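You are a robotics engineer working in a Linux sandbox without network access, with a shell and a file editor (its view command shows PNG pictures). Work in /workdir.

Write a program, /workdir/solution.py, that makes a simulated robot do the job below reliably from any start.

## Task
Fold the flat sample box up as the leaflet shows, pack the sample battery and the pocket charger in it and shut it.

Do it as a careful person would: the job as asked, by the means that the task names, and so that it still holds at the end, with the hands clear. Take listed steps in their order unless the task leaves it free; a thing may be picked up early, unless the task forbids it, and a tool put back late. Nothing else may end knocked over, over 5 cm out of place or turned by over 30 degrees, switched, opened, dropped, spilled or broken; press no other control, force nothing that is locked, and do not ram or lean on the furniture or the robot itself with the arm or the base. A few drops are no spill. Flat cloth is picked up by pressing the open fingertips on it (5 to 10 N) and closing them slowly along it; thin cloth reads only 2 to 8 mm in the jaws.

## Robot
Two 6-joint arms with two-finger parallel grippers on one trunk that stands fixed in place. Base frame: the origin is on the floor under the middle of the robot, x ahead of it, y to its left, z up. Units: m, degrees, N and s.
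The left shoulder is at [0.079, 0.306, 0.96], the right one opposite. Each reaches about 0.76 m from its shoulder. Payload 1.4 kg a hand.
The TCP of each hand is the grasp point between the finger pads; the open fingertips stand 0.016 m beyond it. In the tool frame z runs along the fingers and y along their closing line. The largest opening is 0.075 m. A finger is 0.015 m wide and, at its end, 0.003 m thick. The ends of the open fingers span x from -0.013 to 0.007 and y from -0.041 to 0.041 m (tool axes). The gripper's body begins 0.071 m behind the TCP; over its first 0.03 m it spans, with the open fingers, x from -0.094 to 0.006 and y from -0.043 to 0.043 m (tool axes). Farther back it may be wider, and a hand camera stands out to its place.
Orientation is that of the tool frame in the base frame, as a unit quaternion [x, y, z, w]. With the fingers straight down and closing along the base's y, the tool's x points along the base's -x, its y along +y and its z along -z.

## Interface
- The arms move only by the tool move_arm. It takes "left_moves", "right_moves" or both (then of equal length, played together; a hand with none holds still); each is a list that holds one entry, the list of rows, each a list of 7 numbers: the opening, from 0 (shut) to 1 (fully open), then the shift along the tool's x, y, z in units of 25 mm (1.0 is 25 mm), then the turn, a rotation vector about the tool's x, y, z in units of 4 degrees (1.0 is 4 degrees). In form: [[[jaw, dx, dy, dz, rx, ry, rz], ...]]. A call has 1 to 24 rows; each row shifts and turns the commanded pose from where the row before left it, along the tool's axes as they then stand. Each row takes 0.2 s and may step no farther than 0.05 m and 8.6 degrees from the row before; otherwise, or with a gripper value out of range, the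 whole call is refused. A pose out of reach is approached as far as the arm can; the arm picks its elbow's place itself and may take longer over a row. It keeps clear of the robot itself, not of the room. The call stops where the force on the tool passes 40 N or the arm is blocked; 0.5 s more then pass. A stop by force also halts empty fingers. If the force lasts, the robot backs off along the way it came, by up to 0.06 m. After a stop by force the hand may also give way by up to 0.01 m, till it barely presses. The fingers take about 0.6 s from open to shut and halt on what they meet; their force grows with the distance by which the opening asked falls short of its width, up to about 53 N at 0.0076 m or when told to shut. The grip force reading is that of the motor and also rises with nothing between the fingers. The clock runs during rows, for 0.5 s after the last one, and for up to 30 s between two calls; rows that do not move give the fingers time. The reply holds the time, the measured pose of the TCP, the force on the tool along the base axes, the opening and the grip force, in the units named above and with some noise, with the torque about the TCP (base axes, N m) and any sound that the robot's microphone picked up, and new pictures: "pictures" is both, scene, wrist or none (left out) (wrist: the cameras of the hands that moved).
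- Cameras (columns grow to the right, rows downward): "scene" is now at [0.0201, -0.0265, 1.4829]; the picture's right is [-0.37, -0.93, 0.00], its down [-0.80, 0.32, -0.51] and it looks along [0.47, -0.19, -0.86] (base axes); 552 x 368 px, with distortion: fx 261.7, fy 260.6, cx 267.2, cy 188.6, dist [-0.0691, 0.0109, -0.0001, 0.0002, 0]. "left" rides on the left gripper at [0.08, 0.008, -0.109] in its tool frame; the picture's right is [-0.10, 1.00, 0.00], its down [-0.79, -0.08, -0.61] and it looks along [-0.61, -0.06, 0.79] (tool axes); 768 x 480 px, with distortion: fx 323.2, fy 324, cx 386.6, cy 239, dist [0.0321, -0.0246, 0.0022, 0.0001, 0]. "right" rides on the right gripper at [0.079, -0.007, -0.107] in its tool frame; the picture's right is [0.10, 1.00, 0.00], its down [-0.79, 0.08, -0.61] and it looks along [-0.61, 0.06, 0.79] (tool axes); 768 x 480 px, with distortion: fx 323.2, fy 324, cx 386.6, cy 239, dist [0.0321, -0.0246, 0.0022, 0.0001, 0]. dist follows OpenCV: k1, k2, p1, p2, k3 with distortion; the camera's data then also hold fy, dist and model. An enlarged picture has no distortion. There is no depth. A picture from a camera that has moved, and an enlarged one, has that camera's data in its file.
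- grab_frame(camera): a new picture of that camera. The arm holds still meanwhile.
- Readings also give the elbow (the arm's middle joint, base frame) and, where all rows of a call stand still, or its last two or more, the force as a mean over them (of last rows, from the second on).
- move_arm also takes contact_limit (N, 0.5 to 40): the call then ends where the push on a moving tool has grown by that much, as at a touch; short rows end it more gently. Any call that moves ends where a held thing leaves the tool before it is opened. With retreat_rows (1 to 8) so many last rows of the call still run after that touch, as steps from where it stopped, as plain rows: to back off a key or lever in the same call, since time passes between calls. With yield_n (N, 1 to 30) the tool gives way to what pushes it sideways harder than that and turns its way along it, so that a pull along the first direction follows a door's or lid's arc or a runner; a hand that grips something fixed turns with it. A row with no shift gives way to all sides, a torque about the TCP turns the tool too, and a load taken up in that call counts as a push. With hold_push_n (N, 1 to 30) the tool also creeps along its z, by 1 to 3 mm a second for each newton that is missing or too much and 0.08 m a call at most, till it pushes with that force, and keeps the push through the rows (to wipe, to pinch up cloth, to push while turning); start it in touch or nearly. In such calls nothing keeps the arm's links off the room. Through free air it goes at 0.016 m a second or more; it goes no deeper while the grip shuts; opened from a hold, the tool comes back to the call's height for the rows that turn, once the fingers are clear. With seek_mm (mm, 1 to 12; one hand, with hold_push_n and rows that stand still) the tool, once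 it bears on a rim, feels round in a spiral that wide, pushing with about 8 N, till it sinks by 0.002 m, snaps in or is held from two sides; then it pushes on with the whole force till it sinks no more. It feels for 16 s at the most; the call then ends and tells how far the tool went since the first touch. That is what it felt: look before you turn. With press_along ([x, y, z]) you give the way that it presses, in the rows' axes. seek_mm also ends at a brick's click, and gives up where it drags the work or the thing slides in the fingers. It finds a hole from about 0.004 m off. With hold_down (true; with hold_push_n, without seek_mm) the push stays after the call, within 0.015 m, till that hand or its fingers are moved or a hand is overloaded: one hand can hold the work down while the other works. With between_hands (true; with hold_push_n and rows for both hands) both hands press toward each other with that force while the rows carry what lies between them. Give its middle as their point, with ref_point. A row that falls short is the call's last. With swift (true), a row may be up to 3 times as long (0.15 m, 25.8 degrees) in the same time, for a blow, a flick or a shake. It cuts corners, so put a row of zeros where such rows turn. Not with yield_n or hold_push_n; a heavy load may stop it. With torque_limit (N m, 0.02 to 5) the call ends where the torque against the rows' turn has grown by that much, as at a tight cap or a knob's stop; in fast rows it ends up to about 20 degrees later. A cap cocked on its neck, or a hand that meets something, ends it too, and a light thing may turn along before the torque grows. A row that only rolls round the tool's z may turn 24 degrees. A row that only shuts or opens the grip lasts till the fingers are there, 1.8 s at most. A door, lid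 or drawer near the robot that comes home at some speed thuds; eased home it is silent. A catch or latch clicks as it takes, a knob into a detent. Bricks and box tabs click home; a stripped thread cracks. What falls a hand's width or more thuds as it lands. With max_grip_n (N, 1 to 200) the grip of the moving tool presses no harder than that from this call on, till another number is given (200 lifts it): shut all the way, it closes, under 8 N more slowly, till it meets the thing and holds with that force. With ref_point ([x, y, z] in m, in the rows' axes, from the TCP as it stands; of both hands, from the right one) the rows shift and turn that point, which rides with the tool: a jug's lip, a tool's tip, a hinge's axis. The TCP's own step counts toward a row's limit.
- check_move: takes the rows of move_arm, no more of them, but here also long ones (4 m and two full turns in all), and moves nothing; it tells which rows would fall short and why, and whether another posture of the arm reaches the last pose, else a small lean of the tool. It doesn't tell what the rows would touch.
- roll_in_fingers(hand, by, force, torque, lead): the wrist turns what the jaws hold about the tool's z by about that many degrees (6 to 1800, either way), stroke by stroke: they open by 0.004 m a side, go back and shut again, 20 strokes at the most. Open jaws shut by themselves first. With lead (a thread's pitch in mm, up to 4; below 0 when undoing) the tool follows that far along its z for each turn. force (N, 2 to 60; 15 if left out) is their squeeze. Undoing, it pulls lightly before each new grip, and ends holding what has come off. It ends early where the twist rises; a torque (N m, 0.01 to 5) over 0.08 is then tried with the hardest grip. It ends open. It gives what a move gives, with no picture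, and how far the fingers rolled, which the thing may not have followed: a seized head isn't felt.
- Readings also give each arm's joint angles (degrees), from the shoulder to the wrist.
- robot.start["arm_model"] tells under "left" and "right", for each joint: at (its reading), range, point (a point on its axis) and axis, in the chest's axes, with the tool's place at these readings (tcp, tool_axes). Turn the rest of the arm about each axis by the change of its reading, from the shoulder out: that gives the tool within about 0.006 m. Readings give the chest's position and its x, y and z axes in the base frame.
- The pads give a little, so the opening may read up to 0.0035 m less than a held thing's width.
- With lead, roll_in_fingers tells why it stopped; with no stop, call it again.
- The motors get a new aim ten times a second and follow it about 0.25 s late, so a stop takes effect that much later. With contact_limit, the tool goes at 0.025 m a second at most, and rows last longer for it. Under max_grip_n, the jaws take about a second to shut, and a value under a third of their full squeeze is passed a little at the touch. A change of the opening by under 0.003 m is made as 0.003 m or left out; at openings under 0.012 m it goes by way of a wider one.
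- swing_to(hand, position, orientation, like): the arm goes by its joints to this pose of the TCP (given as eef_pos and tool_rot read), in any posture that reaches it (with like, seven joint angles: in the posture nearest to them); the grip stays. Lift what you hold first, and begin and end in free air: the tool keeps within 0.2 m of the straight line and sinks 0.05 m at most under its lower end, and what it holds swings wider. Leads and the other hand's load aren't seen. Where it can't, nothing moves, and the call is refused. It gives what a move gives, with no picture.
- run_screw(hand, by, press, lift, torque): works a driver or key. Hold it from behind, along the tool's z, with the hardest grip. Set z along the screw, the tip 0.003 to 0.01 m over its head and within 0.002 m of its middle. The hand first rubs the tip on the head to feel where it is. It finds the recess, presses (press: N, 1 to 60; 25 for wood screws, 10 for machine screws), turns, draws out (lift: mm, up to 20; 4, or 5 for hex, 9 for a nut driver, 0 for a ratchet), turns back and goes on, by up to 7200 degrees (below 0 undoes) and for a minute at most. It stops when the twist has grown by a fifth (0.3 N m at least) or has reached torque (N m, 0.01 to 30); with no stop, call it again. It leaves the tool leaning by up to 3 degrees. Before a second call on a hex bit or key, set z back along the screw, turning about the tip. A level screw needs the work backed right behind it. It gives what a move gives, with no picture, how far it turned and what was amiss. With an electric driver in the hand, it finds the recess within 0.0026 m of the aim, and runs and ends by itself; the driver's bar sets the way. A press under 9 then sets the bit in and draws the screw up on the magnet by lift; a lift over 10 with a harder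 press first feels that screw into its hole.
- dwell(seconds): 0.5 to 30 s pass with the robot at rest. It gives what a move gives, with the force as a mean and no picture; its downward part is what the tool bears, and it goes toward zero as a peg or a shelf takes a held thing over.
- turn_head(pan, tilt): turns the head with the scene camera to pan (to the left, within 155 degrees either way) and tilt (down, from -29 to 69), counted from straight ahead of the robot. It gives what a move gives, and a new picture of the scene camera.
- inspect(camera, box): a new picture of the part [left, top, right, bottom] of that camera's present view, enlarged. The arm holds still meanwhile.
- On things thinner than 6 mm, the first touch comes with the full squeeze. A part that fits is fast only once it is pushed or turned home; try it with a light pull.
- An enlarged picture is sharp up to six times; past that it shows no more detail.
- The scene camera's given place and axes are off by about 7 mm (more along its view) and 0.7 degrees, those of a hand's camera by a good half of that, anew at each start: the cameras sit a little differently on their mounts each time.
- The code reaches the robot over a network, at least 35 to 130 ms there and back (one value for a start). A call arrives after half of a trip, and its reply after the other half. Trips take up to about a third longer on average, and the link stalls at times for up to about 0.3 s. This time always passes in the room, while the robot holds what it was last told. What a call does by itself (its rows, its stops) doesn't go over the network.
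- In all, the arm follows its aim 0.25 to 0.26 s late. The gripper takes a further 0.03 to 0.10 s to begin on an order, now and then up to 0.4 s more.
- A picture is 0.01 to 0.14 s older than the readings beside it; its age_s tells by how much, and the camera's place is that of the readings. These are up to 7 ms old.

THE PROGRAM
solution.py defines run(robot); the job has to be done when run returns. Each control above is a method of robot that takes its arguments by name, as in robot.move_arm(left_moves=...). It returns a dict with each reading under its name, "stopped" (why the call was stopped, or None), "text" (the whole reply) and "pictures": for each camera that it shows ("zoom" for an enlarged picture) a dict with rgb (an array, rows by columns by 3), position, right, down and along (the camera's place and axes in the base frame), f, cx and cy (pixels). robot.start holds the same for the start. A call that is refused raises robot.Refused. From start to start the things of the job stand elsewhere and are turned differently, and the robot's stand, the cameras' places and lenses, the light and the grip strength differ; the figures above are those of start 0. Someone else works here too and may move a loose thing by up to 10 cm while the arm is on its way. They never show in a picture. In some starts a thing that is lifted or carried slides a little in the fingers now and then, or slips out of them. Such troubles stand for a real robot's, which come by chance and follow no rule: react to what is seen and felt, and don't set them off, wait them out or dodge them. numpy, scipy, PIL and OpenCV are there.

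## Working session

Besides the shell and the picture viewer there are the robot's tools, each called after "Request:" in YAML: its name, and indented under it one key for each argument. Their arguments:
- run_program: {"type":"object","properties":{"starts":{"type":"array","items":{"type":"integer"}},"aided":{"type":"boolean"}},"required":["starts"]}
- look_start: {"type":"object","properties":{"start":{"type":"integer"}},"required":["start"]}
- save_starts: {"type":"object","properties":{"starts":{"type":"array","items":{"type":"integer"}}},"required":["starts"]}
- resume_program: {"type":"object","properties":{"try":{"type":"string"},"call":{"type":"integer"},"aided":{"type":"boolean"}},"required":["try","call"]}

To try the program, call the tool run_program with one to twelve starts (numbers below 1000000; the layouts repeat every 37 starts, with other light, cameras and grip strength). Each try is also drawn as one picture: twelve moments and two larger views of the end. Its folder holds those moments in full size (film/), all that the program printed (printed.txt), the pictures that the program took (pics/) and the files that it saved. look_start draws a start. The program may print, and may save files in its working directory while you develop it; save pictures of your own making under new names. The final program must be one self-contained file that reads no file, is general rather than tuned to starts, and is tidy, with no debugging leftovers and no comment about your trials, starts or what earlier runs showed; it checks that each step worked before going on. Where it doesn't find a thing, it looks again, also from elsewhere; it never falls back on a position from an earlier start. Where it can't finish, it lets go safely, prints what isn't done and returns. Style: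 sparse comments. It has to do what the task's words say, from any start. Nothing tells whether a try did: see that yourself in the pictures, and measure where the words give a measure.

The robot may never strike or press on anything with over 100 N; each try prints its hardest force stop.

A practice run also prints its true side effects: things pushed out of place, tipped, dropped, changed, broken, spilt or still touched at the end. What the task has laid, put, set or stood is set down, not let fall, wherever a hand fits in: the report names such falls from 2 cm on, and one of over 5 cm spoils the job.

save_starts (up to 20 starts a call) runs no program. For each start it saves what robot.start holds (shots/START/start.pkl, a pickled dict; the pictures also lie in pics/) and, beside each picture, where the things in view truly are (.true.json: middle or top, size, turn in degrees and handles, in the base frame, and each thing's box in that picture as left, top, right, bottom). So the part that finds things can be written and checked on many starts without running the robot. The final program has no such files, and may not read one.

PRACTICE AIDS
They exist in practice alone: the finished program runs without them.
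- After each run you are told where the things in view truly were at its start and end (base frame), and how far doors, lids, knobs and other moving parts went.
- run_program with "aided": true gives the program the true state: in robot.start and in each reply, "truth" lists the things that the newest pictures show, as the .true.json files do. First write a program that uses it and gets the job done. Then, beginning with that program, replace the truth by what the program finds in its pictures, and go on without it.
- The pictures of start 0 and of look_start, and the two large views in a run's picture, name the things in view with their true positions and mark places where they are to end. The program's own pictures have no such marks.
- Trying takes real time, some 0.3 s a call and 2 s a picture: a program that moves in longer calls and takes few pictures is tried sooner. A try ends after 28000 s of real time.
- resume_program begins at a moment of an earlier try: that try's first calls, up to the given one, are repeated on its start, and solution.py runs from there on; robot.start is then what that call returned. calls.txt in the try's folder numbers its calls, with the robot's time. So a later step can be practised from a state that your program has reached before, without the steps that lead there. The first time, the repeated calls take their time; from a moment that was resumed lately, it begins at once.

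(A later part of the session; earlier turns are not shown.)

Request:
resume_program:
  try: "088_start225"
  call: 464
  aided: true

```text
start 225: the program ran to its end; ended at 1219 s after 80 calls; force stops 0; side effects: none; picture: runs/096_start225/film.png
truly, at the start (base frame, m): flat sample box middle [0.373, -0.08, 0.741], turned -1.0 degrees; sample battery middle [0.371, 0.278, 0.748], turned -133.0 degrees; flat sample box inside top [0.373, -0.078, 0.743], turned -1.0 degrees; pocket charger middle [0.439, -0.416, 0.749], turned 152.0 degrees; flat sample box left back ear middle [0.26, 0.015, 0.741], turned to 0.0 degrees (shut 90.0, open 0.0); flat sample box wall top middle [0.371, -0.208, 0.741], turned to -0.0 degrees (shut 90.0, open 0.0); flat sample box inner wall middle [0.37, -0.24, 0.741], turned to -0.0 degrees (shut 90.0, open 0.0); flat sample box front wall middle [0.372, -0.176, 0.741], turned to -0.0 degrees (shut 90.0, open 0.0); flat sample box left lid wing middle [0.274, 0.111, 0.741], turned to 0.0 degrees (shut 90.0, open 0.0); flat sample box left front ear middle [0.256, -0.17, 0.741], turned to -0.0 degrees (shut 90.0, open 0.0); flat sample box back wall middle [0.375, 0.016, 0.741], turned to -0.0 degrees (shut 90.0, open 0.0); flat sample box left side middle [0.258, -0.078, 0.741], turned to -0.0 degrees (shut 90.0, open 0.0); flat sample box lid middle [0.377, 0.106, 0.741], turned to -0.0 degrees (shut 90.0, open 0.0); flat sample box right front ear middle [0.487, -0.175, 0.741], turned to -0.0 degrees (shut 90.0, open 0.0); flat sample box lid flap middle [0.379, 0.192, 0.741], turned to -0.0 degrees (shut 90.0, open 0.0); flat sample box right side middle [0.489, -0.082, 0.741], turned to -0.0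 degrees (shut 90.0, open 0.0)
truly, at the end (base frame, m): flat sample box middle [0.412, -0.052, 0.741], turned 1.0 degrees; sample battery middle [0.379, -0.049, 0.751], turned 1.0 degrees; flat sample box inside top [0.412, -0.05, 0.743], turned 1.0 degrees; pocket charger middle [0.449, -0.045, 0.752], turned -1.0 degrees; flat sample box left front ear middle [0.356, -0.116, 0.771], turned to 89.6 degrees (shut 90.0, open 0.0); flat sample box wall top middle [0.413, -0.116, 0.8], turned to 81.2 degrees (shut 90.0, open 0.0)
truly, parts that move: flat sample box left back ear turns from 90 (shut) to 0 (open) degrees: 0 at the start, -2.5 to 150.4 on the way, 89.5 at the end; flat sample box wall top turns from 90 (shut) to 0 (open) degrees: -0 at the start, -0.1 to 95.7 on the way, 81.2 at the end; flat sample box inner wall turns from 90 (shut) to 0 (open) degrees: -0 at the start, -0 to 110.5 on the way, 98.7 at the end; flat sample box front wall turns from 90 (shut) to 0 (open) degrees: -0 at the start, -0 to 91 on the way, 89.6 at the end; flat sample box left lid wing turns from 90 (shut) to 0 (open) degrees: 0 at the start, 0 to 151.4 on the way, 89.8 at the end; flat sample box left front ear turns from 90 (shut) to 0 (open) degrees: -0 at the start, -2.5 to 150.9 on the way, 89.6 at the end; flat sample box back wall turns from 90 (shut) to 0 (open) degrees: -0 at the start, -0.4 to 90.4 on the way, 87.8 at the end; flat sample box left side turns from 90 (shut) to 0 (open) degrees: -0 at the start, -0 to 135.4 on the way, 89.3 at the end
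[]
END box 0.412 -0.052 1 err(-9,6,-1.2) S+~90 S-~90 FE+~90 FE-=90 fr~90 top=81 in~98 BE+~92 BE-~85 bk~90 lid~91 flap~63 W+~90 W-~92 544 calls
```

```bash
cd /workdir && cp -r src dev/src_097 && ./build ""
```

```text
(no output)
```

Request:
run_program:
  starts: [224,487,375,385,422,430,462,413,398,419,391,384]
  aided: true

```text
start 224: the program ran to its end; ended at 1413 s after 624 calls; force stops 0; side effects: none; picture: runs/097_start224/film.png
truly, at the start (base frame, m): flat sample box middle [0.42, 0.002, 0.741], turned -169.0 degrees; sample battery middle [0.42, 0.459, 0.748], turned -46.0 degrees; flat sample box inside top [0.42, 0.001, 0.743], turned -169.0 degrees; pocket charger middle [0.31, -0.4, 0.749], turned -129.0 degrees; flat sample box inner wall middle [0.388, 0.159, 0.741], turned to -0.0 degrees (shut 90.0, open 0.0); flat sample box wall top middle [0.395, 0.128, 0.741], turned to -0.0 degrees (shut 90.0, open 0.0); flat sample box front wall middle [0.401, 0.096, 0.741], turned to -0.0 degrees (shut 90.0, open 0.0); flat sample box right front ear middle [0.288, 0.071, 0.741], turned to -0.0 degrees (shut 90.0, open 0.0); flat sample box right back ear middle [0.325, -0.111, 0.741], turned to 0.0 degrees (shut 90.0, open 0.0); flat sample box right lid wing middle [0.356, -0.204, 0.741], turned to 0.0 degrees (shut 90.0, open 0.0); flat sample box left front ear middle [0.515, 0.116, 0.741], turned to -0.0 degrees (shut 90.0, open 0.0); flat sample box right side middle [0.306, -0.02, 0.741], turned to -0.0 degrees (shut 90.0, open 0.0); flat sample box back wall middle [0.439, -0.092, 0.741], turned to -0.0 degrees (shut 90.0, open 0.0); flat sample box lid middle [0.456, -0.18, 0.741], turned to -0.0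 degrees (shut 90.0, open 0.0); flat sample box left side middle [0.533, 0.025, 0.741], turned to -0.0 degrees (shut 90.0, open 0.0); flat sample box lid flap middle [0.473, -0.264, 0.741], turned to -0.0 degrees (shut 90.0, open 0.0)
truly, at the end (base frame, m): flat sample box middle [0.417, -0.021, 0.741], turned -179.0 degrees; sample battery middle [0.381, -0.026, 0.751], turned -179.0 degrees
truly, parts that move: flat sample box inner wall turns from 90 (shut) to 0 (open) degrees: -0 at the start, -0 to 110.1 on the way, 99 at the end; flat sample box wall top turns from 90 (shut) to 0 (open) degrees: -0 at the start, -0 to 95.7 on the way, 80.2 at the end; flat sample box front wall turns from 90 (shut) to 0 (open) degrees: -0 at the start, -0 to 91.4 on the way, 89.6 at the end; flat sample box right front ear turns from 90 (shut) to 0 (open) degrees: -0 at the start, -3 to 150.3 on the way, 89.6 at the end; flat sample box right back ear turns from 90 (shut) to 0 (open) degrees: 0 at the start, -3 to 151.2 on the way, 89.5 at the end; flat sample box right lid wing turns from 90 (shut) to 0 (open) degrees: 0 at the start, 0 to 151.6 on the way, 90.2 at the end; flat sample box left front ear turns from 90 (shut) to 0 (open) degrees: -0 at the start, -2.6 to 151.9 on the way, 89.6 at the end; flat sample box right side turns from 90 (shut) to 0 (open) degrees: -0 at the start, -0 to 135.6 on the way, 89.9 at the end
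Hitch: the card is not between the fingers
Hitch: the card is not between the fingers
Hitch: the card is not between the fingers
Hitch: the card is not between the fingers
Hitch: the card is not between the fingers
Hitch: the card is not between the fingers
The box is folded, packed and shut.
END box 0.417 0.021 -1 err(16,3,-0.5) S+~90 S-~90 FE+~90 FE-~90 fr~90 top~81 in~98 BE+~76 BE-~93 bk~84 lid~96 flap~84 W+~89 W-~92 624 calls

start 487: the program ran to its end; ended at 1232 s after 534 calls; force stops 0; side effects: none; picture: runs/097_start487/film.png
truly, at the start (base frame, m): flat sample box middle [0.488, -0.009, 0.741], turned -170.0 degrees; sample battery middle [0.393, 0.303, 0.748], turned -175.0 degrees; flat sample box inside top [0.488, -0.01, 0.743], turned -170.0 degrees; pocket charger middle [0.435, -0.411, 0.749], turned -16.0 degrees; flat sample box right front ear middle [0.358, 0.063, 0.741], turned to -0.0 degrees (shut 90.0, open 0.0); flat sample box right side middle [0.374, -0.029, 0.741], turned to -0.0 degrees (shut 90.0, open 0.0); flat sample box inner wall middle [0.46, 0.149, 0.741], turned to -0.0 degrees (shut 90.0, open 0.0); flat sample box wall top middle [0.466, 0.118, 0.741], turned to -0.0 degrees (shut 90.0, open 0.0); flat sample box front wall middle [0.472, 0.086, 0.741], turned to -0.0 degrees (shut 90.0, open 0.0); flat sample box right back ear middle [0.39, -0.12, 0.741], turned to 0.0 degrees (shut 90.0, open 0.0); flat sample box right lid wing middle [0.419, -0.213, 0.741], turned to 0.0 degrees (shut 90.0, open 0.0); flat sample box left front ear middle [0.586, 0.102, 0.741], turned to -0.0 degrees (shut 90.0, open 0.0); flat sample box back wall middle [0.505, -0.103, 0.741], turned to -0.0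 degrees (shut 90.0, open 0.0); flat sample box lid middle [0.52, -0.192, 0.741], turned to -0.0 degrees (shut 90.0, open 0.0); flat sample box left side middle [0.602, 0.011, 0.741], turned to -0.0 degrees (shut 90.0, open 0.0); flat sample box lid flap middle [0.535, -0.277, 0.741], turned to -0.0 degrees (shut 90.0, open 0.0)
truly, at the end (base frame, m): flat sample box middle [0.41, 0.056, 0.741], turned 178.0 degrees; sample battery middle [0.375, 0.052, 0.751], turned 179.0 degrees; flat sample box wall top middle [0.412, 0.12, 0.8], turned to 81.2 degrees (shut 90.0, open 0.0)
truly, parts that move: flat sample box right front ear turns from 90 (shut) to 0 (open) degrees: -0 at the start, -2.9 to 150.5 on the way, 89.6 at the end; flat sample box right side turns from 90 (shut) to 0 (open) degrees: -0 at the start, -0 to 135.4 on the way, 89.2 at the end; flat sample box inner wall turns from 90 (shut) to 0 (open) degrees: -0 at the start, -0 to 109.3 on the way, 98.3 at the end; flat sample box wall top turns from 90 (shut) to 0 (open) degrees: -0 at the start, -0.1 to 96.7 on the way, 81.2 at the end; flat sample box front wall turns from 90 (shut) to 0 (open) degrees: -0 at the start, -0 to 91.5 on the way, 89.6 at the end; flat sample box right back ear turns from 90 (shut) to 0 (open) degrees: 0 at the start, -2.8 to 151.2 on the way, 89.4 at the end; flat sample box right lid wing turns from 90 (shut) to 0 (open) degrees: 0 at the start, 0 to 151.2 on the way, 89.4 at the end; flat sample box left front ear turns from 90 (shut) to 0 (open) degrees: -0 at the start, -2.5 to 150.3 on the way, 89.6 at the end
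Hitch: stopped in row 1 (right hand): the held thing left the tool; the commanded pose is now the measured one
The box is folded, packed and shut.
END box 0.410 -0.056 2 err(-7,5,-1.1) S+~90 S-~90 FE+~90 FE-=90 fr~90 top=81 in~98 BE+~92 BE-~93 bk~87 lid~93 flap~75 W+~90 W-~89 534 calls

start 375: the program ran to its end; ended at 1074 s after 457 calls; force stops 0; side effects: none; picture: runs/097_start375/film.png
truly, at the start (base frame, m): flat sample box middle [0.386, -0.048, 0.741], turned 0.0 degrees; sample battery middle [0.291, 0.3, 0.748], turned 130.0 degrees; flat sample box inside top [0.386, -0.047, 0.743], turned 0.0 degrees; pocket charger middle [0.467, -0.303, 0.749], turned -81.0 degrees; flat sample box left lid wing middle [0.282, 0.141, 0.741], turned to 0.0 degrees (shut 90.0, open 0.0); flat sample box back wall middle [0.386, 0.047, 0.741], turned to -0.0 degrees (shut 90.0, open 0.0); flat sample box lid middle [0.386, 0.138, 0.741], turned to -0.0 degrees (shut 90.0, open 0.0); flat sample box left back ear middle [0.27, 0.044, 0.741], turned to 0.0 degrees (shut 90.0, open 0.0); flat sample box lid flap middle [0.386, 0.224, 0.741], turned to -0.0 degrees (shut 90.0, open 0.0); flat sample box left side middle [0.27, -0.049, 0.741], turned to -0.0 degrees (shut 90.0, open 0.0); flat sample box right lid wing middle [0.489, 0.141, 0.741], turned to 0.0 degrees (shut 90.0, open 0.0); flat sample box right back ear middle [0.501, 0.044, 0.741], turned to 0.0 degrees (shut 90.0, open 0.0); flat sample box right side middle [0.502, -0.048, 0.741], turned to -0.0 degrees (shut 90.0, open 0.0); flat sample box left front ear middle [0.271, -0.141, 0.741], turned to -0.0 degrees (shut 90.0, open 0.0); flat sample box front wall middle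 [0.386, -0.144, 0.741], turned to -0.0 degrees (shut 90.0, open 0.0); flat sample box wall top middle [0.386, -0.177, 0.741], turned to -0.0 degrees (shut 90.0, open 0.0)
truly, at the end (base frame, m): flat sample box middle [0.42, -0.061, 0.741], turned 0.0 degrees; sample battery middle [0.385, -0.052, 0.751], turned 0.0 degrees
truly, parts that move: flat sample box left lid wing turns from 90 (shut) to 0 (open) degrees: 0 at the start, 0 to 150.4 on the way, 89.1 at the end; flat sample box back wall turns from 90 (shut) to 0 (open) degrees: -0 at the start, -0.5 to 90.4 on the way, 87.8 at the end; flat sample box lid turns from 90 (shut) to 0 (open) degrees: -0 at the start, -0 to 92 on the way, 92 at the end; flat sample box left back ear turns from 90 (shut) to 0 (open) degrees: 0 at the start, -14.7 to 151.2 on the way, 89.5 at the end; flat sample box lid flap turns from 90 (shut) to 0 (open) degrees: -0 at the start, -15.8 to 110.5 on the way, 87.6 at the end; flat sample box left side turns from 90 (shut) to 0 (open) degrees: -0 at the start, -0 to 141.9 on the way, 90.6 at the end; flat sample box right lid wing turns from 90 (shut) to 0 (open) degrees: 0 at the start, 0 to 151.4 on the way, 89.3 at the end; flat sample box right back ear turns from 90 (shut) to 0 (open) degrees: 0 at the start, -2.3 to 143.1 on the way, 89.4 at the end
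The box is folded, packed and shut.
END box 0.420 -0.061 0 err(8,16,0.8) S+~90 S-~90 FE+~90 FE-=90 fr~90 top~81 in~98 BE+~82 BE-~93 bk~87 lid~93 flap~78 W+~90 W-~89 457 calls

start 385: the program ran to its end; ended at 1146 s after 475 calls; force stops 0; side effects: none; picture: runs/097_start385/film.png
truly, at the start (base frame, m): flat sample box middle [0.437, -0.067, 0.741], turned -24.0 degrees; sample battery middle [0.47, 0.257, 0.748], turned -19.0 degrees; flat sample box inside top [0.438, -0.066, 0.743], turned -24.0 degrees; pocket charger middle [0.494, -0.391, 0.749], turned -145.0 degrees; flat sample box inner wall middle [0.371, -0.213, 0.741], turned to -0.0 degrees (shut 90.0, open 0.0); flat sample box wall top middle [0.384, -0.184, 0.741], turned to -0.0 degrees (shut 90.0, open 0.0); flat sample box left back ear middle [0.37, 0.065, 0.741], turned to 0.0 degrees (shut 90.0, open 0.0); flat sample box front wall middle [0.397, -0.154, 0.741], turned to -0.0 degrees (shut 90.0, open 0.0); flat sample box left front ear middle [0.294, -0.104, 0.741], turned to -0.0 degrees (shut 90.0, open 0.0); flat sample box left lid wing middle [0.421, 0.148, 0.741], turned to 0.0 degrees (shut 90.0, open 0.0); flat sample box left side middle [0.332, -0.019, 0.741], turned to -0.0 degrees (shut 90.0, open 0.0); flat sample box right front ear middle [0.504, -0.199, 0.741], turned to -0.0 degrees (shut 90.0, open 0.0); flat sample box back wall middle [0.477, 0.02, 0.741], turned to -0.0 degrees (shut 90.0, open 0.0); flat sample box lid middle [0.514, 0.102, 0.741], turned to -0.0 degrees (shut 90.0, open 0.0); flat sample box right side middle [0.542, -0.115, 0.741], turned to -0.0 degrees (shut 90.0, open 0.0); flat sample box lid flap middle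 [0.55, 0.181, 0.741], turned to -0.0 degrees (shut 90.0, open 0.0)
truly, at the end (base frame, m): flat sample box middle [0.417, -0.062, 0.741], turned -6.0 degrees; sample battery middle [0.38, -0.052, 0.751], turned -6.0 degrees; pocket charger middle [0.455, -0.054, 0.752], turned -5.0 degrees; flat sample box wall top middle [0.41, -0.125, 0.8], turned to 80.3 degrees (shut 90.0, open 0.0)
truly, parts that move: flat sample box inner wall turns from 90 (shut) to 0 (open) degrees: -0 at the start, -0 to 110.8 on the way, 98.9 at the end; flat sample box wall top turns from 90 (shut) to 0 (open) degrees: -0 at the start, -0.1 to 96.4 on the way, 80.3 at the end; flat sample box left back ear turns from 90 (shut) to 0 (open) degrees: 0 at the start, -2.9 to 151 on the way, 89.5 at the end; flat sample box front wall turns from 90 (shut) to 0 (open) degrees: -0 at the start, -0 to 91.3 on the way, 89.6 at the end; flat sample box left front ear turns from 90 (shut) to 0 (open) degrees: -0 at the start, -2.9 to 150.8 on the way, 89.6 at the end; flat sample box left lid wing turns from 90 (shut) to 0 (open) degrees: 0 at the start, 0 to 150.8 on the way, 89.4 at the end; flat sample box left side turns from 90 (shut) to 0 (open) degrees: -0 at the start, -0 to 135.3 on the way, 90.4 at the end; flat sample box right front ear turns from 90 (shut) to 0 (open) degrees: -0 at the start, -2.3 to 151.3 on the way, 89.6 at the end
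The box is folded, packed and shut.
END box 0.417 -0.062 -6 err(6,14,-0.9) S+~90 S-~90 FE+~90 FE-=90 fr~90 top=80 in~98 BE+~91 BE-~93 bk~91 lid~93 flap~63 W+~88 W-~89 475 calls

start 422: the program ran to its end; ended at 1117 s after 470 calls; force stops 0; side effects: none; picture: runs/097_start422/film.png
truly, at the start (base frame, m): flat sample box middle [0.437, -0.067, 0.741], turned -24.0 degrees; sample battery middle [0.47, 0.257, 0.748], turned -19.0 degrees; flat sample box inside top [0.438, -0.066, 0.743], turned -24.0 degrees; pocket charger middle [0.494, -0.391, 0.749], turned -145.0 degrees; flat sample box left front ear middle [0.294, -0.104, 0.741], turned to -0.0 degrees (shut 90.0, open 0.0); flat sample box wall top middle [0.384, -0.184, 0.741], turned to -0.0 degrees (shut 90.0, open 0.0); flat sample box inner wall middle [0.371, -0.213, 0.741], turned to -0.0 degrees (shut 90.0, open 0.0); flat sample box front wall middle [0.397, -0.154, 0.741], turned to -0.0 degrees (shut 90.0, open 0.0); flat sample box left side middle [0.332, -0.019, 0.741], turned to -0.0 degrees (shut 90.0, open 0.0); flat sample box right front ear middle [0.504, -0.199, 0.741], turned to -0.0 degrees (shut 90.0, open 0.0); flat sample box left back ear middle [0.37, 0.065, 0.741], turned to 0.0 degrees (shut 90.0, open 0.0); flat sample box right side middle [0.542, -0.115, 0.741], turned to -0.0 degrees (shut 90.0, open 0.0); flat sample box back wall middle [0.477, 0.02, 0.741], turned to -0.0 degrees (shut 90.0, open 0.0); flat sample box left lid wing middle [0.421, 0.148, 0.741], turned to 0.0 degrees (shut 90.0, open 0.0); flat sample box right back ear middle [0.581, -0.031, 0.741], turned to 0.0 degrees (shut 90.0, open 0.0); flat sample box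 lid middle [0.514, 0.102, 0.741], turned to -0.0 degrees (shut 90.0, open 0.0)
truly, at the end (base frame, m): sample battery middle [0.374, -0.058, 0.751], turned -7.0 degrees; pocket charger middle [0.451, -0.061, 0.752], turned -6.0 degrees; flat sample box wall top middle [0.405, -0.125, 0.8], turned to 84.9 degrees (shut 90.0, open 0.0)
truly, parts that move: flat sample box left front ear turns from 90 (shut) to 0 (open) degrees: -0 at the start, -3 to 150.5 on the way, 89.6 at the end; flat sample box wall top turns from 90 (shut) to 0 (open) degrees: -0 at the start, -0 to 96.3 on the way, 84.9 at the end; flat sample box inner wall turns from 90 (shut) to 0 (open) degrees: -0 at the start, -0 to 98.8 on the way, 94.5 at the end; flat sample box front wall turns from 90 (shut) to 0 (open) degrees: -0 at the start, -0 to 91 on the way, 89.5 at the end; flat sample box left side turns from 90 (shut) to 0 (open) degrees: -0 at the start, -0 to 135.8 on the way, 90.2 at the end; flat sample box right front ear turns from 90 (shut) to 0 (open) degrees: -0 at the start, -2.5 to 150.3 on the way, 89.6 at the end; flat sample box left back ear turns from 90 (shut) to 0 (open) degrees: 0 at the start, -3 to 151.1 on the way, 89.5 at the end; flat sample box right side turns from 90 (shut) to 0 (open) degrees: -0 at the start, -0 to 135.7 on the way, 89.6 at the end
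The box is folded, packed and shut.
END box 0.412 -0.062 -7 err(-0,14,-0.3) S+~90 S-~90 FE+~90 FE-=90 fr~90 top=85 in~98 BE+~91 BE-~93 bk~90 lid~91 flap~66 W+~88 W-~89 470 calls

start 430: the program ran to its end; ended at 1117 s after 473 calls; force stops 0; side effects: none; picture: runs/097_start430/film.png
truly, at the start (base frame, m): flat sample box middle [0.394, 0.098, 0.741], turned -165.0 degrees; sample battery middle [0.506, 0.33, 0.748], turned -130.0 degrees; flat sample box inside top [0.395, 0.097, 0.743], turned -165.0 degrees; pocket charger middle [0.546, -0.236, 0.749], turned -167.0 degrees; flat sample box inner wall middle [0.354, 0.253, 0.741], turned to -0.0 degrees (shut 90.0, open 0.0); flat sample box lid flap middle [0.463, -0.165, 0.741], turned to -0.0 degrees (shut 90.0, open 0.0); flat sample box wall top middle [0.362, 0.222, 0.741], turned to -0.0 degrees (shut 90.0, open 0.0); flat sample box right lid wing middle [0.342, -0.111, 0.741], turned to 0.0 degrees (shut 90.0, open 0.0); flat sample box front wall middle [0.37, 0.191, 0.741], turned to -0.0 degrees (shut 90.0, open 0.0); flat sample box right front ear middle [0.259, 0.159, 0.741], turned to -0.0 degrees (shut 90.0, open 0.0); flat sample box lid middle [0.441, -0.082, 0.741], turned to -0.0 degrees (shut 90.0, open 0.0)
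truly, at the end (base frame, m): flat sample box middle [0.386, 0.037, 0.741], turned 180.0 degrees; sample battery middle [0.351, 0.034, 0.751], turned 179.0 degrees; flat sample box wall top middle [0.386, 0.1, 0.8], turned to 83.2 degrees (shut 90.0, open 0.0)
truly, parts that move: flat sample box inner wall turns from 90 (shut) to 0 (open) degrees: -0 at the start, -0 to 97.8 on the way, 96 at the end; flat sample box lid flap turns from 90 (shut) to 0 (open) degrees: -0 at the start, -15.4 to 118.5 on the way, 87.8 at the end; flat sample box wall top turns from 90 (shut) to 0 (open) degrees: -0 at the start, -0.1 to 96.8 on the way, 83.2 at the end; flat sample box right lid wing turns from 90 (shut) to 0 (open) degrees: 0 at the start, 0 to 150.2 on the way, 88.9 at the end; flat sample box front wall turns from 90 (shut) to 0 (open) degrees: -0 at the start, -0 to 91.2 on the way, 89.6 at the end; flat sample box right front ear turns from 90 (shut) to 0 (open) degrees: -0 at the start, -2.8 to 151.3 on the way, 89.6 at the end; flat sample box lid turns from 90 (shut) to 0 (open) degrees: -0 at the start, -0 to 92 on the way, 92 at the end; flat sample box left front ear turns from 90 (shut) to 0 (open) degrees: -0 at the start, -2.3 to 149.1 on the way, 89.6 at the end
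The box is folded, packed and shut.
END box 0.386 -0.037 0 err(16,-14,0.0) S+~90 S-~90 FE+~90 FE-=90 fr~90 top=83 in~98 BE+~92 BE-~93 bk~87 lid~93 flap~78 W+~91 W-~89 473 calls

start 462: the program ran to its end; ended at 1179 s after 509 calls; force stops 0; side effects: none; picture: runs/097_start462/film.png
truly, at the start (base frame, m): flat sample box middle [0.35, -0.115, 0.741], turned 14.0 degrees; sample battery middle [0.406, 0.219, 0.748], turned 178.0 degrees; flat sample box inside top [0.35, -0.114, 0.743], turned 14.0 degrees; pocket charger middle [0.305, -0.402, 0.749], turned -52.0 degrees; flat sample box lid middle [0.305, 0.065, 0.741], turned to -0.0 degrees (shut 90.0, open 0.0); flat sample box left lid wing middle [0.204, 0.043, 0.741], turned to 0.0 degrees (shut 90.0, open 0.0); flat sample box back wall middle [0.327, -0.022, 0.741], turned to -0.0 degrees (shut 90.0, open 0.0); flat sample box left back ear middle [0.216, -0.053, 0.741], turned to 0.0 degrees (shut 90.0, open 0.0); flat sample box lid flap middle [0.285, 0.149, 0.741], turned to -0.0 degrees (shut 90.0, open 0.0); flat sample box right lid wing middle [0.405, 0.093, 0.741], turned to 0.0 degrees (shut 90.0, open 0.0); flat sample box left front ear middle [0.261, -0.233, 0.741], turned to -0.0 degrees (shut 90.0, open 0.0); flat sample box wall top middle [0.381, -0.24, 0.741], turned to -0.0 degrees (shut 90.0, open 0.0); flat sample box inner wall middle [0.389, -0.271, 0.741], turned to -0.0 degrees (shut 90.0, open 0.0); flat sample box front wall middle [0.373, -0.208, 0.741], turned to -0.0 degrees (shut 90.0, open 0.0); flat sample box right back ear middle [0.44, 0.002, 0.741], turned to 0.0 degrees (shut 90.0, open 0.0); flat sample box left side middle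 [0.238, -0.143, 0.741], turned to -0.0 degrees (shut 90.0, open 0.0)
truly, at the end (base frame, m): flat sample box middle [0.401, -0.042, 0.741], turned -2.0 degrees; sample battery middle [0.366, -0.037, 0.751], turned 178.0 degrees; flat sample box wall top middle [0.399, -0.106, 0.8], turned to 80.8 degrees (shut 90.0, open 0.0); flat sample box front wall middle [0.399, -0.109, 0.771], turned to 89.6 degrees (shut 90.0, open 0.0)
truly, parts that move: flat sample box lid turns from 90 (shut) to 0 (open) degrees: -0 at the start, -0 to 91.9 on the way, 91.9 at the end; flat sample box left lid wing turns from 90 (shut) to 0 (open) degrees: 0 at the start, 0 to 151.3 on the way, 89.7 at the end; flat sample box back wall turns from 90 (shut) to 0 (open) degrees: -0 at the start, -1.1 to 90.4 on the way, 87.8 at the end; flat sample box left back ear turns from 90 (shut) to 0 (open) degrees: 0 at the start, -2.7 to 150.5 on the way, 89.4 at the end; flat sample box lid flap turns from 90 (shut) to 0 (open) degrees: -0 at the start, -16.6 to 115.2 on the way, 87.8 at the end; flat sample box right lid wing turns from 90 (shut) to 0 (open) degrees: 0 at the start, 0 to 150.6 on the way, 89.2 at the end; flat sample box left front ear turns from 90 (shut) to 0 (open) degrees: -0 at the start, -2.8 to 151.4 on the way, 89.6 at the end; flat sample box wall top turns from 90 (shut) to 0 (open) degrees: -0 at the start, -0.1 to 97.1 on the way, 80.8 at the end
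Hitch: the charger has moved
The box is folded, packed and shut.
END box 0.401 -0.042 -2 err(-3,-10,0.1) S+~90 S-~90 FE+~90 FE-=90 fr=90 top=81 in~98 BE+~92 BE-~93 bk~88 lid~92 flap~75 W+~92 W-~89 509 calls

start 413: the program ran to its end; ended at 1257 s after 518 calls; force stops 0; side effects: none; picture: runs/097_start413/film.png
truly, at the start (base frame, m): flat sample box middle [0.488, -0.009, 0.741], turned -170.0 degrees; sample battery middle [0.393, 0.303, 0.748], turned -175.0 degrees; flat sample box inside top [0.488, -0.01, 0.743], turned -170.0 degrees; pocket charger middle [0.435, -0.411, 0.749], turned -16.0 degrees; flat sample box right back ear middle [0.39, -0.12, 0.741], turned to 0.0 degrees (shut 90.0, open 0.0); flat sample box right lid wing middle [0.419, -0.213, 0.741], turned to 0.0 degrees (shut 90.0, open 0.0); flat sample box right side middle [0.374, -0.029, 0.741], turned to -0.0 degrees (shut 90.0, open 0.0); flat sample box back wall middle [0.505, -0.103, 0.741], turned to -0.0 degrees (shut 90.0, open 0.0); flat sample box lid middle [0.52, -0.192, 0.741], turned to -0.0 degrees (shut 90.0, open 0.0); flat sample box right front ear middle [0.358, 0.063, 0.741], turned to -0.0 degrees (shut 90.0, open 0.0); flat sample box lid flap middle [0.535, -0.277, 0.741], turned to -0.0 degrees (shut 90.0, open 0.0); flat sample box left lid wing middle [0.623, -0.177, 0.741], turned to 0.0 degrees (shut 90.0, open 0.0); flat sample box wall top middle [0.466, 0.118, 0.741], turned to -0.0 degrees (shut 90.0, open 0.0); flat sample box front wall middle [0.472, 0.086, 0.741], turned to -0.0 degrees (shut 90.0, open 0.0); flat sample box inner wall middle [0.46, 0.149, 0.741], turned to -0.0 degrees (shut 90.0, open 0.0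); flat sample box left back ear middle [0.618, -0.08, 0.741], turned to 0.0 degrees (shut 90.0, open 0.0)
truly, at the end (base frame, m): flat sample box middle [0.41, 0.052, 0.741], turned -179.0 degrees; sample battery middle [0.377, 0.045, 0.751], turned -178.0 degrees; flat sample box wall top middle [0.408, 0.115, 0.8], turned to 84.3 degrees (shut 90.0, open 0.0); flat sample box front wall middle [0.408, 0.119, 0.771], turned to 89.5 degrees (shut 90.0, open 0.0)
truly, parts that move: flat sample box right back ear turns from 90 (shut) to 0 (open) degrees: 0 at the start, -8.3 to 151.2 on the way, 89.4 at the end; flat sample box right lid wing turns from 90 (shut) to 0 (open) degrees: 0 at the start, 0 to 150.5 on the way, 89 at the end; flat sample box right side turns from 90 (shut) to 0 (open) degrees: -0 at the start, -0 to 138.3 on the way, 89.5 at the end; flat sample box back wall turns from 90 (shut) to 0 (open) degrees: -0 at the start, -0.9 to 90.4 on the way, 87.8 at the end; flat sample box lid turns from 90 (shut) to 0 (open) degrees: -0 at the start, -0 to 92.2 on the way, 92.1 at the end; flat sample box right front ear turns from 90 (shut) to 0 (open) degrees: -0 at the start, -8.3 to 151.1 on the way, 89.6 at the end; flat sample box lid flap turns from 90 (shut) to 0 (open) degrees: -0 at the start, -14.8 to 114.7 on the way, 87.7 at the end; flat sample box left lid wing turns from 90 (shut) to 0 (open) degrees: 0 at the start, 0 to 150.5 on the way, 89.1 at the end
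The box is folded, packed and shut.
END box 0.410 -0.052 -1 err(-7,-3,0.1) S+~90 S-~90 FE+~90 FE-=90 fr=90 top=84 in~98 BE+~80 BE-~94 bk~87 lid~93 flap~75 W+~89 W-~89 518 calls

start 398: the program ran to its end; ended at 1149 s after 498 calls; force stops 0; side effects: none; picture: runs/097_start398/film.png
truly, at the start (base frame, m): flat sample box middle [0.401, -0.119, 0.741], turned -12.0 degrees; sample battery middle [0.45, 0.275, 0.748], turned -30.0 degrees; flat sample box inside top [0.401, -0.117, 0.743], turned -12.0 degrees; pocket charger middle [0.558, -0.398, 0.749], turned 51.0 degrees; flat sample box inner wall middle [0.367, -0.275, 0.741], turned to -0.0 degrees (shut 90.0, open 0.0); flat sample box lid flap middle [0.458, 0.147, 0.741], turned to -0.0 degrees (shut 90.0, open 0.0); flat sample box wall top middle [0.374, -0.244, 0.741], turned to -0.0 degrees (shut 90.0, open 0.0); flat sample box left front ear middle [0.269, -0.185, 0.741], turned to -0.0 degrees (shut 90.0, open 0.0); flat sample box front wall middle [0.381, -0.212, 0.741], turned to -0.0 degrees (shut 90.0, open 0.0); flat sample box left lid wing middle [0.34, 0.088, 0.741], turned to 0.0 degrees (shut 90.0, open 0.0)
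truly, at the end (base frame, m): flat sample box middle [0.399, -0.065, 0.741], turned 0.0 degrees; sample battery middle [0.365, -0.057, 0.751], turned 0.0 degrees; flat sample box wall top middle [0.399, -0.129, 0.8], turned to 82.9 degrees (shut 90.0, open 0.0); flat sample box front wall middle [0.399, -0.132, 0.771], turned to 89.6 degrees (shut 90.0, open 0.0); flat sample box inner wall middle [0.399, -0.125, 0.772], turned to 96.3 degrees (shut 90.0, open 0.0); flat sample box lid flap middle [0.399, -0.121, 0.768], turned to 84.7 degrees (shut 90.0, open 0.0)
truly, parts that move: flat sample box inner wall turns from 90 (shut) to 0 (open) degrees: -0 at the start, -0 to 96.4 on the way, 96.3 at the end; flat sample box lid flap turns from 90 (shut) to 0 (open) degrees: -0 at the start, -16.3 to 112 on the way, 84.7 at the end; flat sample box wall top turns from 90 (shut) to 0 (open) degrees: -0 at the start, -0.1 to 93 on the way, 82.9 at the end; flat sample box left front ear turns from 90 (shut) to 0 (open) degrees: -0 at the start, -5.9 to 151.1 on the way, 89.6 at the end; flat sample box front wall turns from 90 (shut) to 0 (open) degrees: -0 at the start, -0 to 91.3 on the way, 89.6 at the end; flat sample box left lid wing turns from 90 (shut) to 0 (open) degrees: 0 at the start, 0 to 151.1 on the way, 89.1 at the end; flat sample box right front ear turns from 90 (shut) to 0 (open) degrees: -0 at the start, -2.7 to 152.1 on the way, 89.6 at the end; flat sample box lid turns from 90 (shut) to 0 (open) degrees: -0 at the start, -0 to 95.1 on the way, 95.1 at the end
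The box is folded, packed and shut.
END box 0.399 -0.065 0 err(-1,6,0.0) S+~90 S-~90 FE+~90 FE-=90 fr=90 top=83 in=96 BE+~88 BE-~92 bk~90 lid~92 flap=85(est 61) W+~89 W-~89 498 calls

start 419: the program ran to its end; ended at 1191 s after 506 calls; force stops 1, the hardest at 86 N; side effects: none; picture: runs/097_start419/film.png
truly, at the start (base frame, m): flat sample box middle [0.411, 0.025, 0.741], turned -22.0 degrees; sample battery middle [0.464, 0.4, 0.748], turned 93.0 degrees; flat sample box inside top [0.412, 0.027, 0.743], turned -22.0 degrees; pocket charger middle [0.379, -0.251, 0.749], turned 23.0 degrees; flat sample box inner wall middle [0.352, -0.123, 0.741], turned to -0.0 degrees (shut 90.0, open 0.0); flat sample box wall top middle [0.364, -0.094, 0.741], turned to -0.0 degrees (shut 90.0, open 0.0); flat sample box front wall middle [0.376, -0.064, 0.741], turned to -0.0 degrees (shut 90.0, open 0.0); flat sample box left front ear middle [0.27, -0.018, 0.741], turned to -0.0 degrees (shut 90.0, open 0.0); flat sample box left back ear middle [0.338, 0.154, 0.741], turned to 0.0 degrees (shut 90.0, open 0.0); flat sample box right front ear middle [0.484, -0.104, 0.741], turned to -0.0 degrees (shut 90.0, open 0.0); flat sample box left side middle [0.304, 0.068, 0.741], turned to -0.0 degrees (shut 90.0, open 0.0); flat sample box left lid wing middle [0.386, 0.239, 0.741], turned to 0.0 degrees (shut 90.0, open 0.0); flat sample box back wall middle [0.447, 0.114, 0.741], turned to -0.0 degrees (shut 90.0, open 0.0); flat sample box right side middle [0.519, -0.018, 0.741], turned to -0.0 degrees (shut 90.0, open 0.0); flat sample box lid middle [0.48, 0.198, 0.741], turned to -0.0 degrees (shut 90.0, open 0.0); flat sample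 box lid flap middle [0.512, 0.278, 0.741], turned to -0.0 degrees (shut 90.0, open 0.0)
truly, at the end (base frame, m): sample battery middle [0.37, -0.039, 0.751], turned -1.0 degrees; flat sample box wall top middle [0.407, -0.105, 0.8], turned to 84.9 degrees (shut 90.0, open 0.0)
truly, parts that move: flat sample box inner wall turns from 90 (shut) to 0 (open) degrees: -0 at the start, -0 to 95.1 on the way, 94.8 at the end; flat sample box wall top turns from 90 (shut) to 0 (open) degrees: -0 at the start, -0.1 to 97.2 on the way, 84.9 at the end; flat sample box front wall turns from 90 (shut) to 0 (open) degrees: -0 at the start, -0 to 90.9 on the way, 89.6 at the end; flat sample box left front ear turns from 90 (shut) to 0 (open) degrees: -0 at the start, -10 to 150.5 on the way, 89.6 at the end; flat sample box left back ear turns from 90 (shut) to 0 (open) degrees: 0 at the start, -9.9 to 150.8 on the way, 89.4 at the end; flat sample box right front ear turns from 90 (shut) to 0 (open) degrees: -0 at the start, -3.6 to 149.6 on the way, 89.6 at the end; flat sample box left side turns from 90 (shut) to 0 (open) degrees: -0 at the start, -0 to 139.4 on the way, 89.3 at the end; flat sample box left lid wing turns from 90 (shut) to 0 (open) degrees: 0 at the start, 0 to 150.4 on the way, 89.1 at the end
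Hitch: stopped in row 20 (right hand): the force on the tool passed its limit at 86 N (the readings are from after the stop); the commanded pose is now the measured one
The box is folded, packed and shut.
END box 0.408 -0.041 -1 err(-6,-8,0.6) S+~90 S-~90 FE+~90 FE-=90 fr~90 top=85 in~98 BE+~94 BE-~92 bk~90 lid~91 flap~65 W+~90 W-~92 506 calls

start 391: the program ran to its end; ended at 1201 s after 503 calls; force stops 0; side effects: none; picture: runs/097_start391/film.png
truly, at the start (base frame, m): flat sample box middle [0.44, -0.18, 0.741], turned 22.0 degrees; sample battery middle [0.442, 0.374, 0.748], turned 180.0 degrees; flat sample box inside top [0.44, -0.178, 0.743], turned 22.0 degrees; pocket charger middle [0.528, -0.472, 0.749], turned -120.0 degrees; flat sample box left side middle [0.333, -0.222, 0.741], turned to -0.0 degrees (shut 90.0, open 0.0); flat sample box left back ear middle [0.299, -0.136, 0.741], turned to 0.0 degrees (shut 90.0, open 0.0); flat sample box left front ear middle [0.367, -0.308, 0.741], turned to -0.0 degrees (shut 90.0, open 0.0); flat sample box back wall middle [0.405, -0.091, 0.741], turned to -0.0 degrees (shut 90.0, open 0.0); flat sample box front wall middle [0.475, -0.269, 0.741], turned to -0.0 degrees (shut 90.0, open 0.0); flat sample box wall top middle [0.487, -0.299, 0.741], turned to -0.0 degrees (shut 90.0, open 0.0); flat sample box left lid wing middle [0.275, -0.042, 0.741], turned to 0.0 degrees (shut 90.0, open 0.0); flat sample box inner wall middle [0.499, -0.329, 0.741], turned to -0.0 degrees (shut 90.0, open 0.0); flat sample box lid middle [0.372, -0.006, 0.741], turned to -0.0 degrees (shut 90.0, open 0.0); flat sample box right side middle [0.548, -0.137, 0.741], turned to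 -0.0 degrees (shut 90.0, open 0.0); flat sample box right back ear middle [0.514, -0.051, 0.741], turned to 0.0 degrees (shut 90.0, open 0.0); flat sample box right front ear middle [0.582, -0.224, 0.741], turned to -0.0 degrees (shut 90.0, open 0.0)
truly, at the end (base frame, m): flat sample box middle [0.394, -0.052, 0.741], turned 0.0 degrees; sample battery middle [0.36, -0.051, 0.751], turned 0.0 degrees; flat sample box wall top middle [0.394, -0.115, 0.8], turned to 84.9 degrees (shut 90.0, open 0.0)
truly, parts that move: flat sample box left side turns from 90 (shut) to 0 (open) degrees: -0 at the start, -0 to 137.2 on the way, 90.5 at the end; flat sample box left back ear turns from 90 (shut) to 0 (open) degrees: 0 at the start, -6.5 to 150.6 on the way, 89.5 at the end; flat sample box left front ear turns from 90 (shut) to 0 (open) degrees: -0 at the start, -6.5 to 151.4 on the way, 89.6 at the end; flat sample box back wall turns from 90 (shut) to 0 (open) degrees: -0 at the start, -0.8 to 90.4 on the way, 87.8 at the end; flat sample box front wall turns from 90 (shut) to 0 (open) degrees: -0 at the start, -0 to 91.5 on the way, 89.6 at the end; flat sample box wall top turns from 90 (shut) to 0 (open) degrees: -0 at the start, -0.1 to 95 on the way, 84.9 at the end; flat sample box left lid wing turns from 90 (shut) to 0 (open) degrees: 0 at the start, 0 to 150.5 on the way, 89.2 at the end; flat sample box inner wall turns from 90 (shut) to 0 (open) degrees: -0 at the start, -0 to 95 on the way, 94.8 at the end
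The box is folded, packed and shut.
END box 0.394 -0.052 0 err(7,6,0.0) S+~90 S-~90 FE+~90 FE-=90 fr~90 top=85 in~98 BE+~92 BE-~92 bk~90 lid~91 flap~64 W+~92 W-~89 503 calls

start 384: the program ran to its end; ended at 1238 s after 526 calls; force stops 0; side effects: none; picture: runs/097_start384/film.png
truly, at the start (base frame, m): flat sample box middle [0.519, -0.069, 0.741], turned 21.0 degrees; sample battery middle [0.531, 0.257, 0.748], turned -15.0 degrees; flat sample box inside top [0.518, -0.067, 0.743], turned 21.0 degrees; pocket charger middle [0.487, -0.346, 0.749], turned -147.0 degrees; flat sample box lid flap middle [0.421, 0.186, 0.741], turned to -0.0 degrees (shut 90.0, open 0.0); flat sample box left lid wing middle [0.354, 0.071, 0.741], turned to 0.0 degrees (shut 90.0, open 0.0); flat sample box lid middle [0.452, 0.105, 0.741], turned to -0.0 degrees (shut 90.0, open 0.0)
truly, at the end (base frame, m): flat sample box middle [0.415, -0.057, 0.741], turned -2.0 degrees; sample battery middle [0.378, -0.047, 0.751], turned 178.0 degrees; flat sample box wall top middle [0.413, -0.121, 0.8], turned to 86.3 degrees (shut 90.0, open 0.0)
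truly, parts that move: flat sample box lid flap turns from 90 (shut) to 0 (open) degrees: -0 at the start, -16.4 to 113.5 on the way, 87.6 at the end; flat sample box left lid wing turns from 90 (shut) to 0 (open) degrees: 0 at the start, 0 to 150.7 on the way, 89.3 at the end; flat sample box lid turns from 90 (shut) to 0 (open) degrees: -0 at the start, -0.1 to 92 on the way, 92 at the end; flat sample box left front ear turns from 90 (shut) to 0 (open) degrees: -0 at the start, -8.3 to 150.7 on the way, 89.6 at the end; flat sample box right lid wing turns from 90 (shut) to 0 (open) degrees: 0 at the start, 0 to 151.5 on the way, 89.5 at the end; flat sample box back wall turns from 90 (shut) to 0 (open) degrees: -0 at the start, -0.4 to 90.4 on the way, 87.8 at the end; flat sample box left back ear turns from 90 (shut) to 0 (open) degrees: 0 at the start, -8.3 to 151.1 on the way, 89.5 at the end; flat sample box right back ear turns from 90 (shut) to 0 (open) degrees: 0 at the start, -2.8 to 151.1 on the way, 89.4 at the end
The box is folded, packed and shut.
END box 0.415 -0.057 -2 err(-10,8,0.5) S+~90 S-~90 FE+~90 FE-=90 fr~90 top=86(est 81) in~98 BE+~93 BE-~92 bk~90 lid~91 flap~64 W+~89 W-~89 526 calls
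```

```bash
cd /workdir; ls runs | tail -15; grep -n STOPPED runs/097_start419/log.txt | head -40
```

```text
089_start165
089_start224
096_start225
097_start224
097_start375
097_start384
097_start385
097_start391
097_start398
097_start413
097_start419
097_start422
097_start430
097_start462
097_start487
48:[277 608s] STOPPED stopped in row 20 (right hand): the force on the tool passed its limit at 86 N (the readings are from after the stop); the commanded pose is now the measured one | t: 608.1 left_eef_pos: [0.4806, 0.0253, 0.7883] left_tool_rot: [0.531, 0.762, -0.214, 0.303] left_contact_force: [-0.5, 0.0, 1.2] left_torque: [-0.11, 0.01, -0.14] left_grip_width: 0.002 left_finger_force: 60.5 left_joint angles: [26.6, 42.4, 0.0, 99.2, 3.8, 61.7, -34.1] left_elbow: [0.2368, 0.2109,
```

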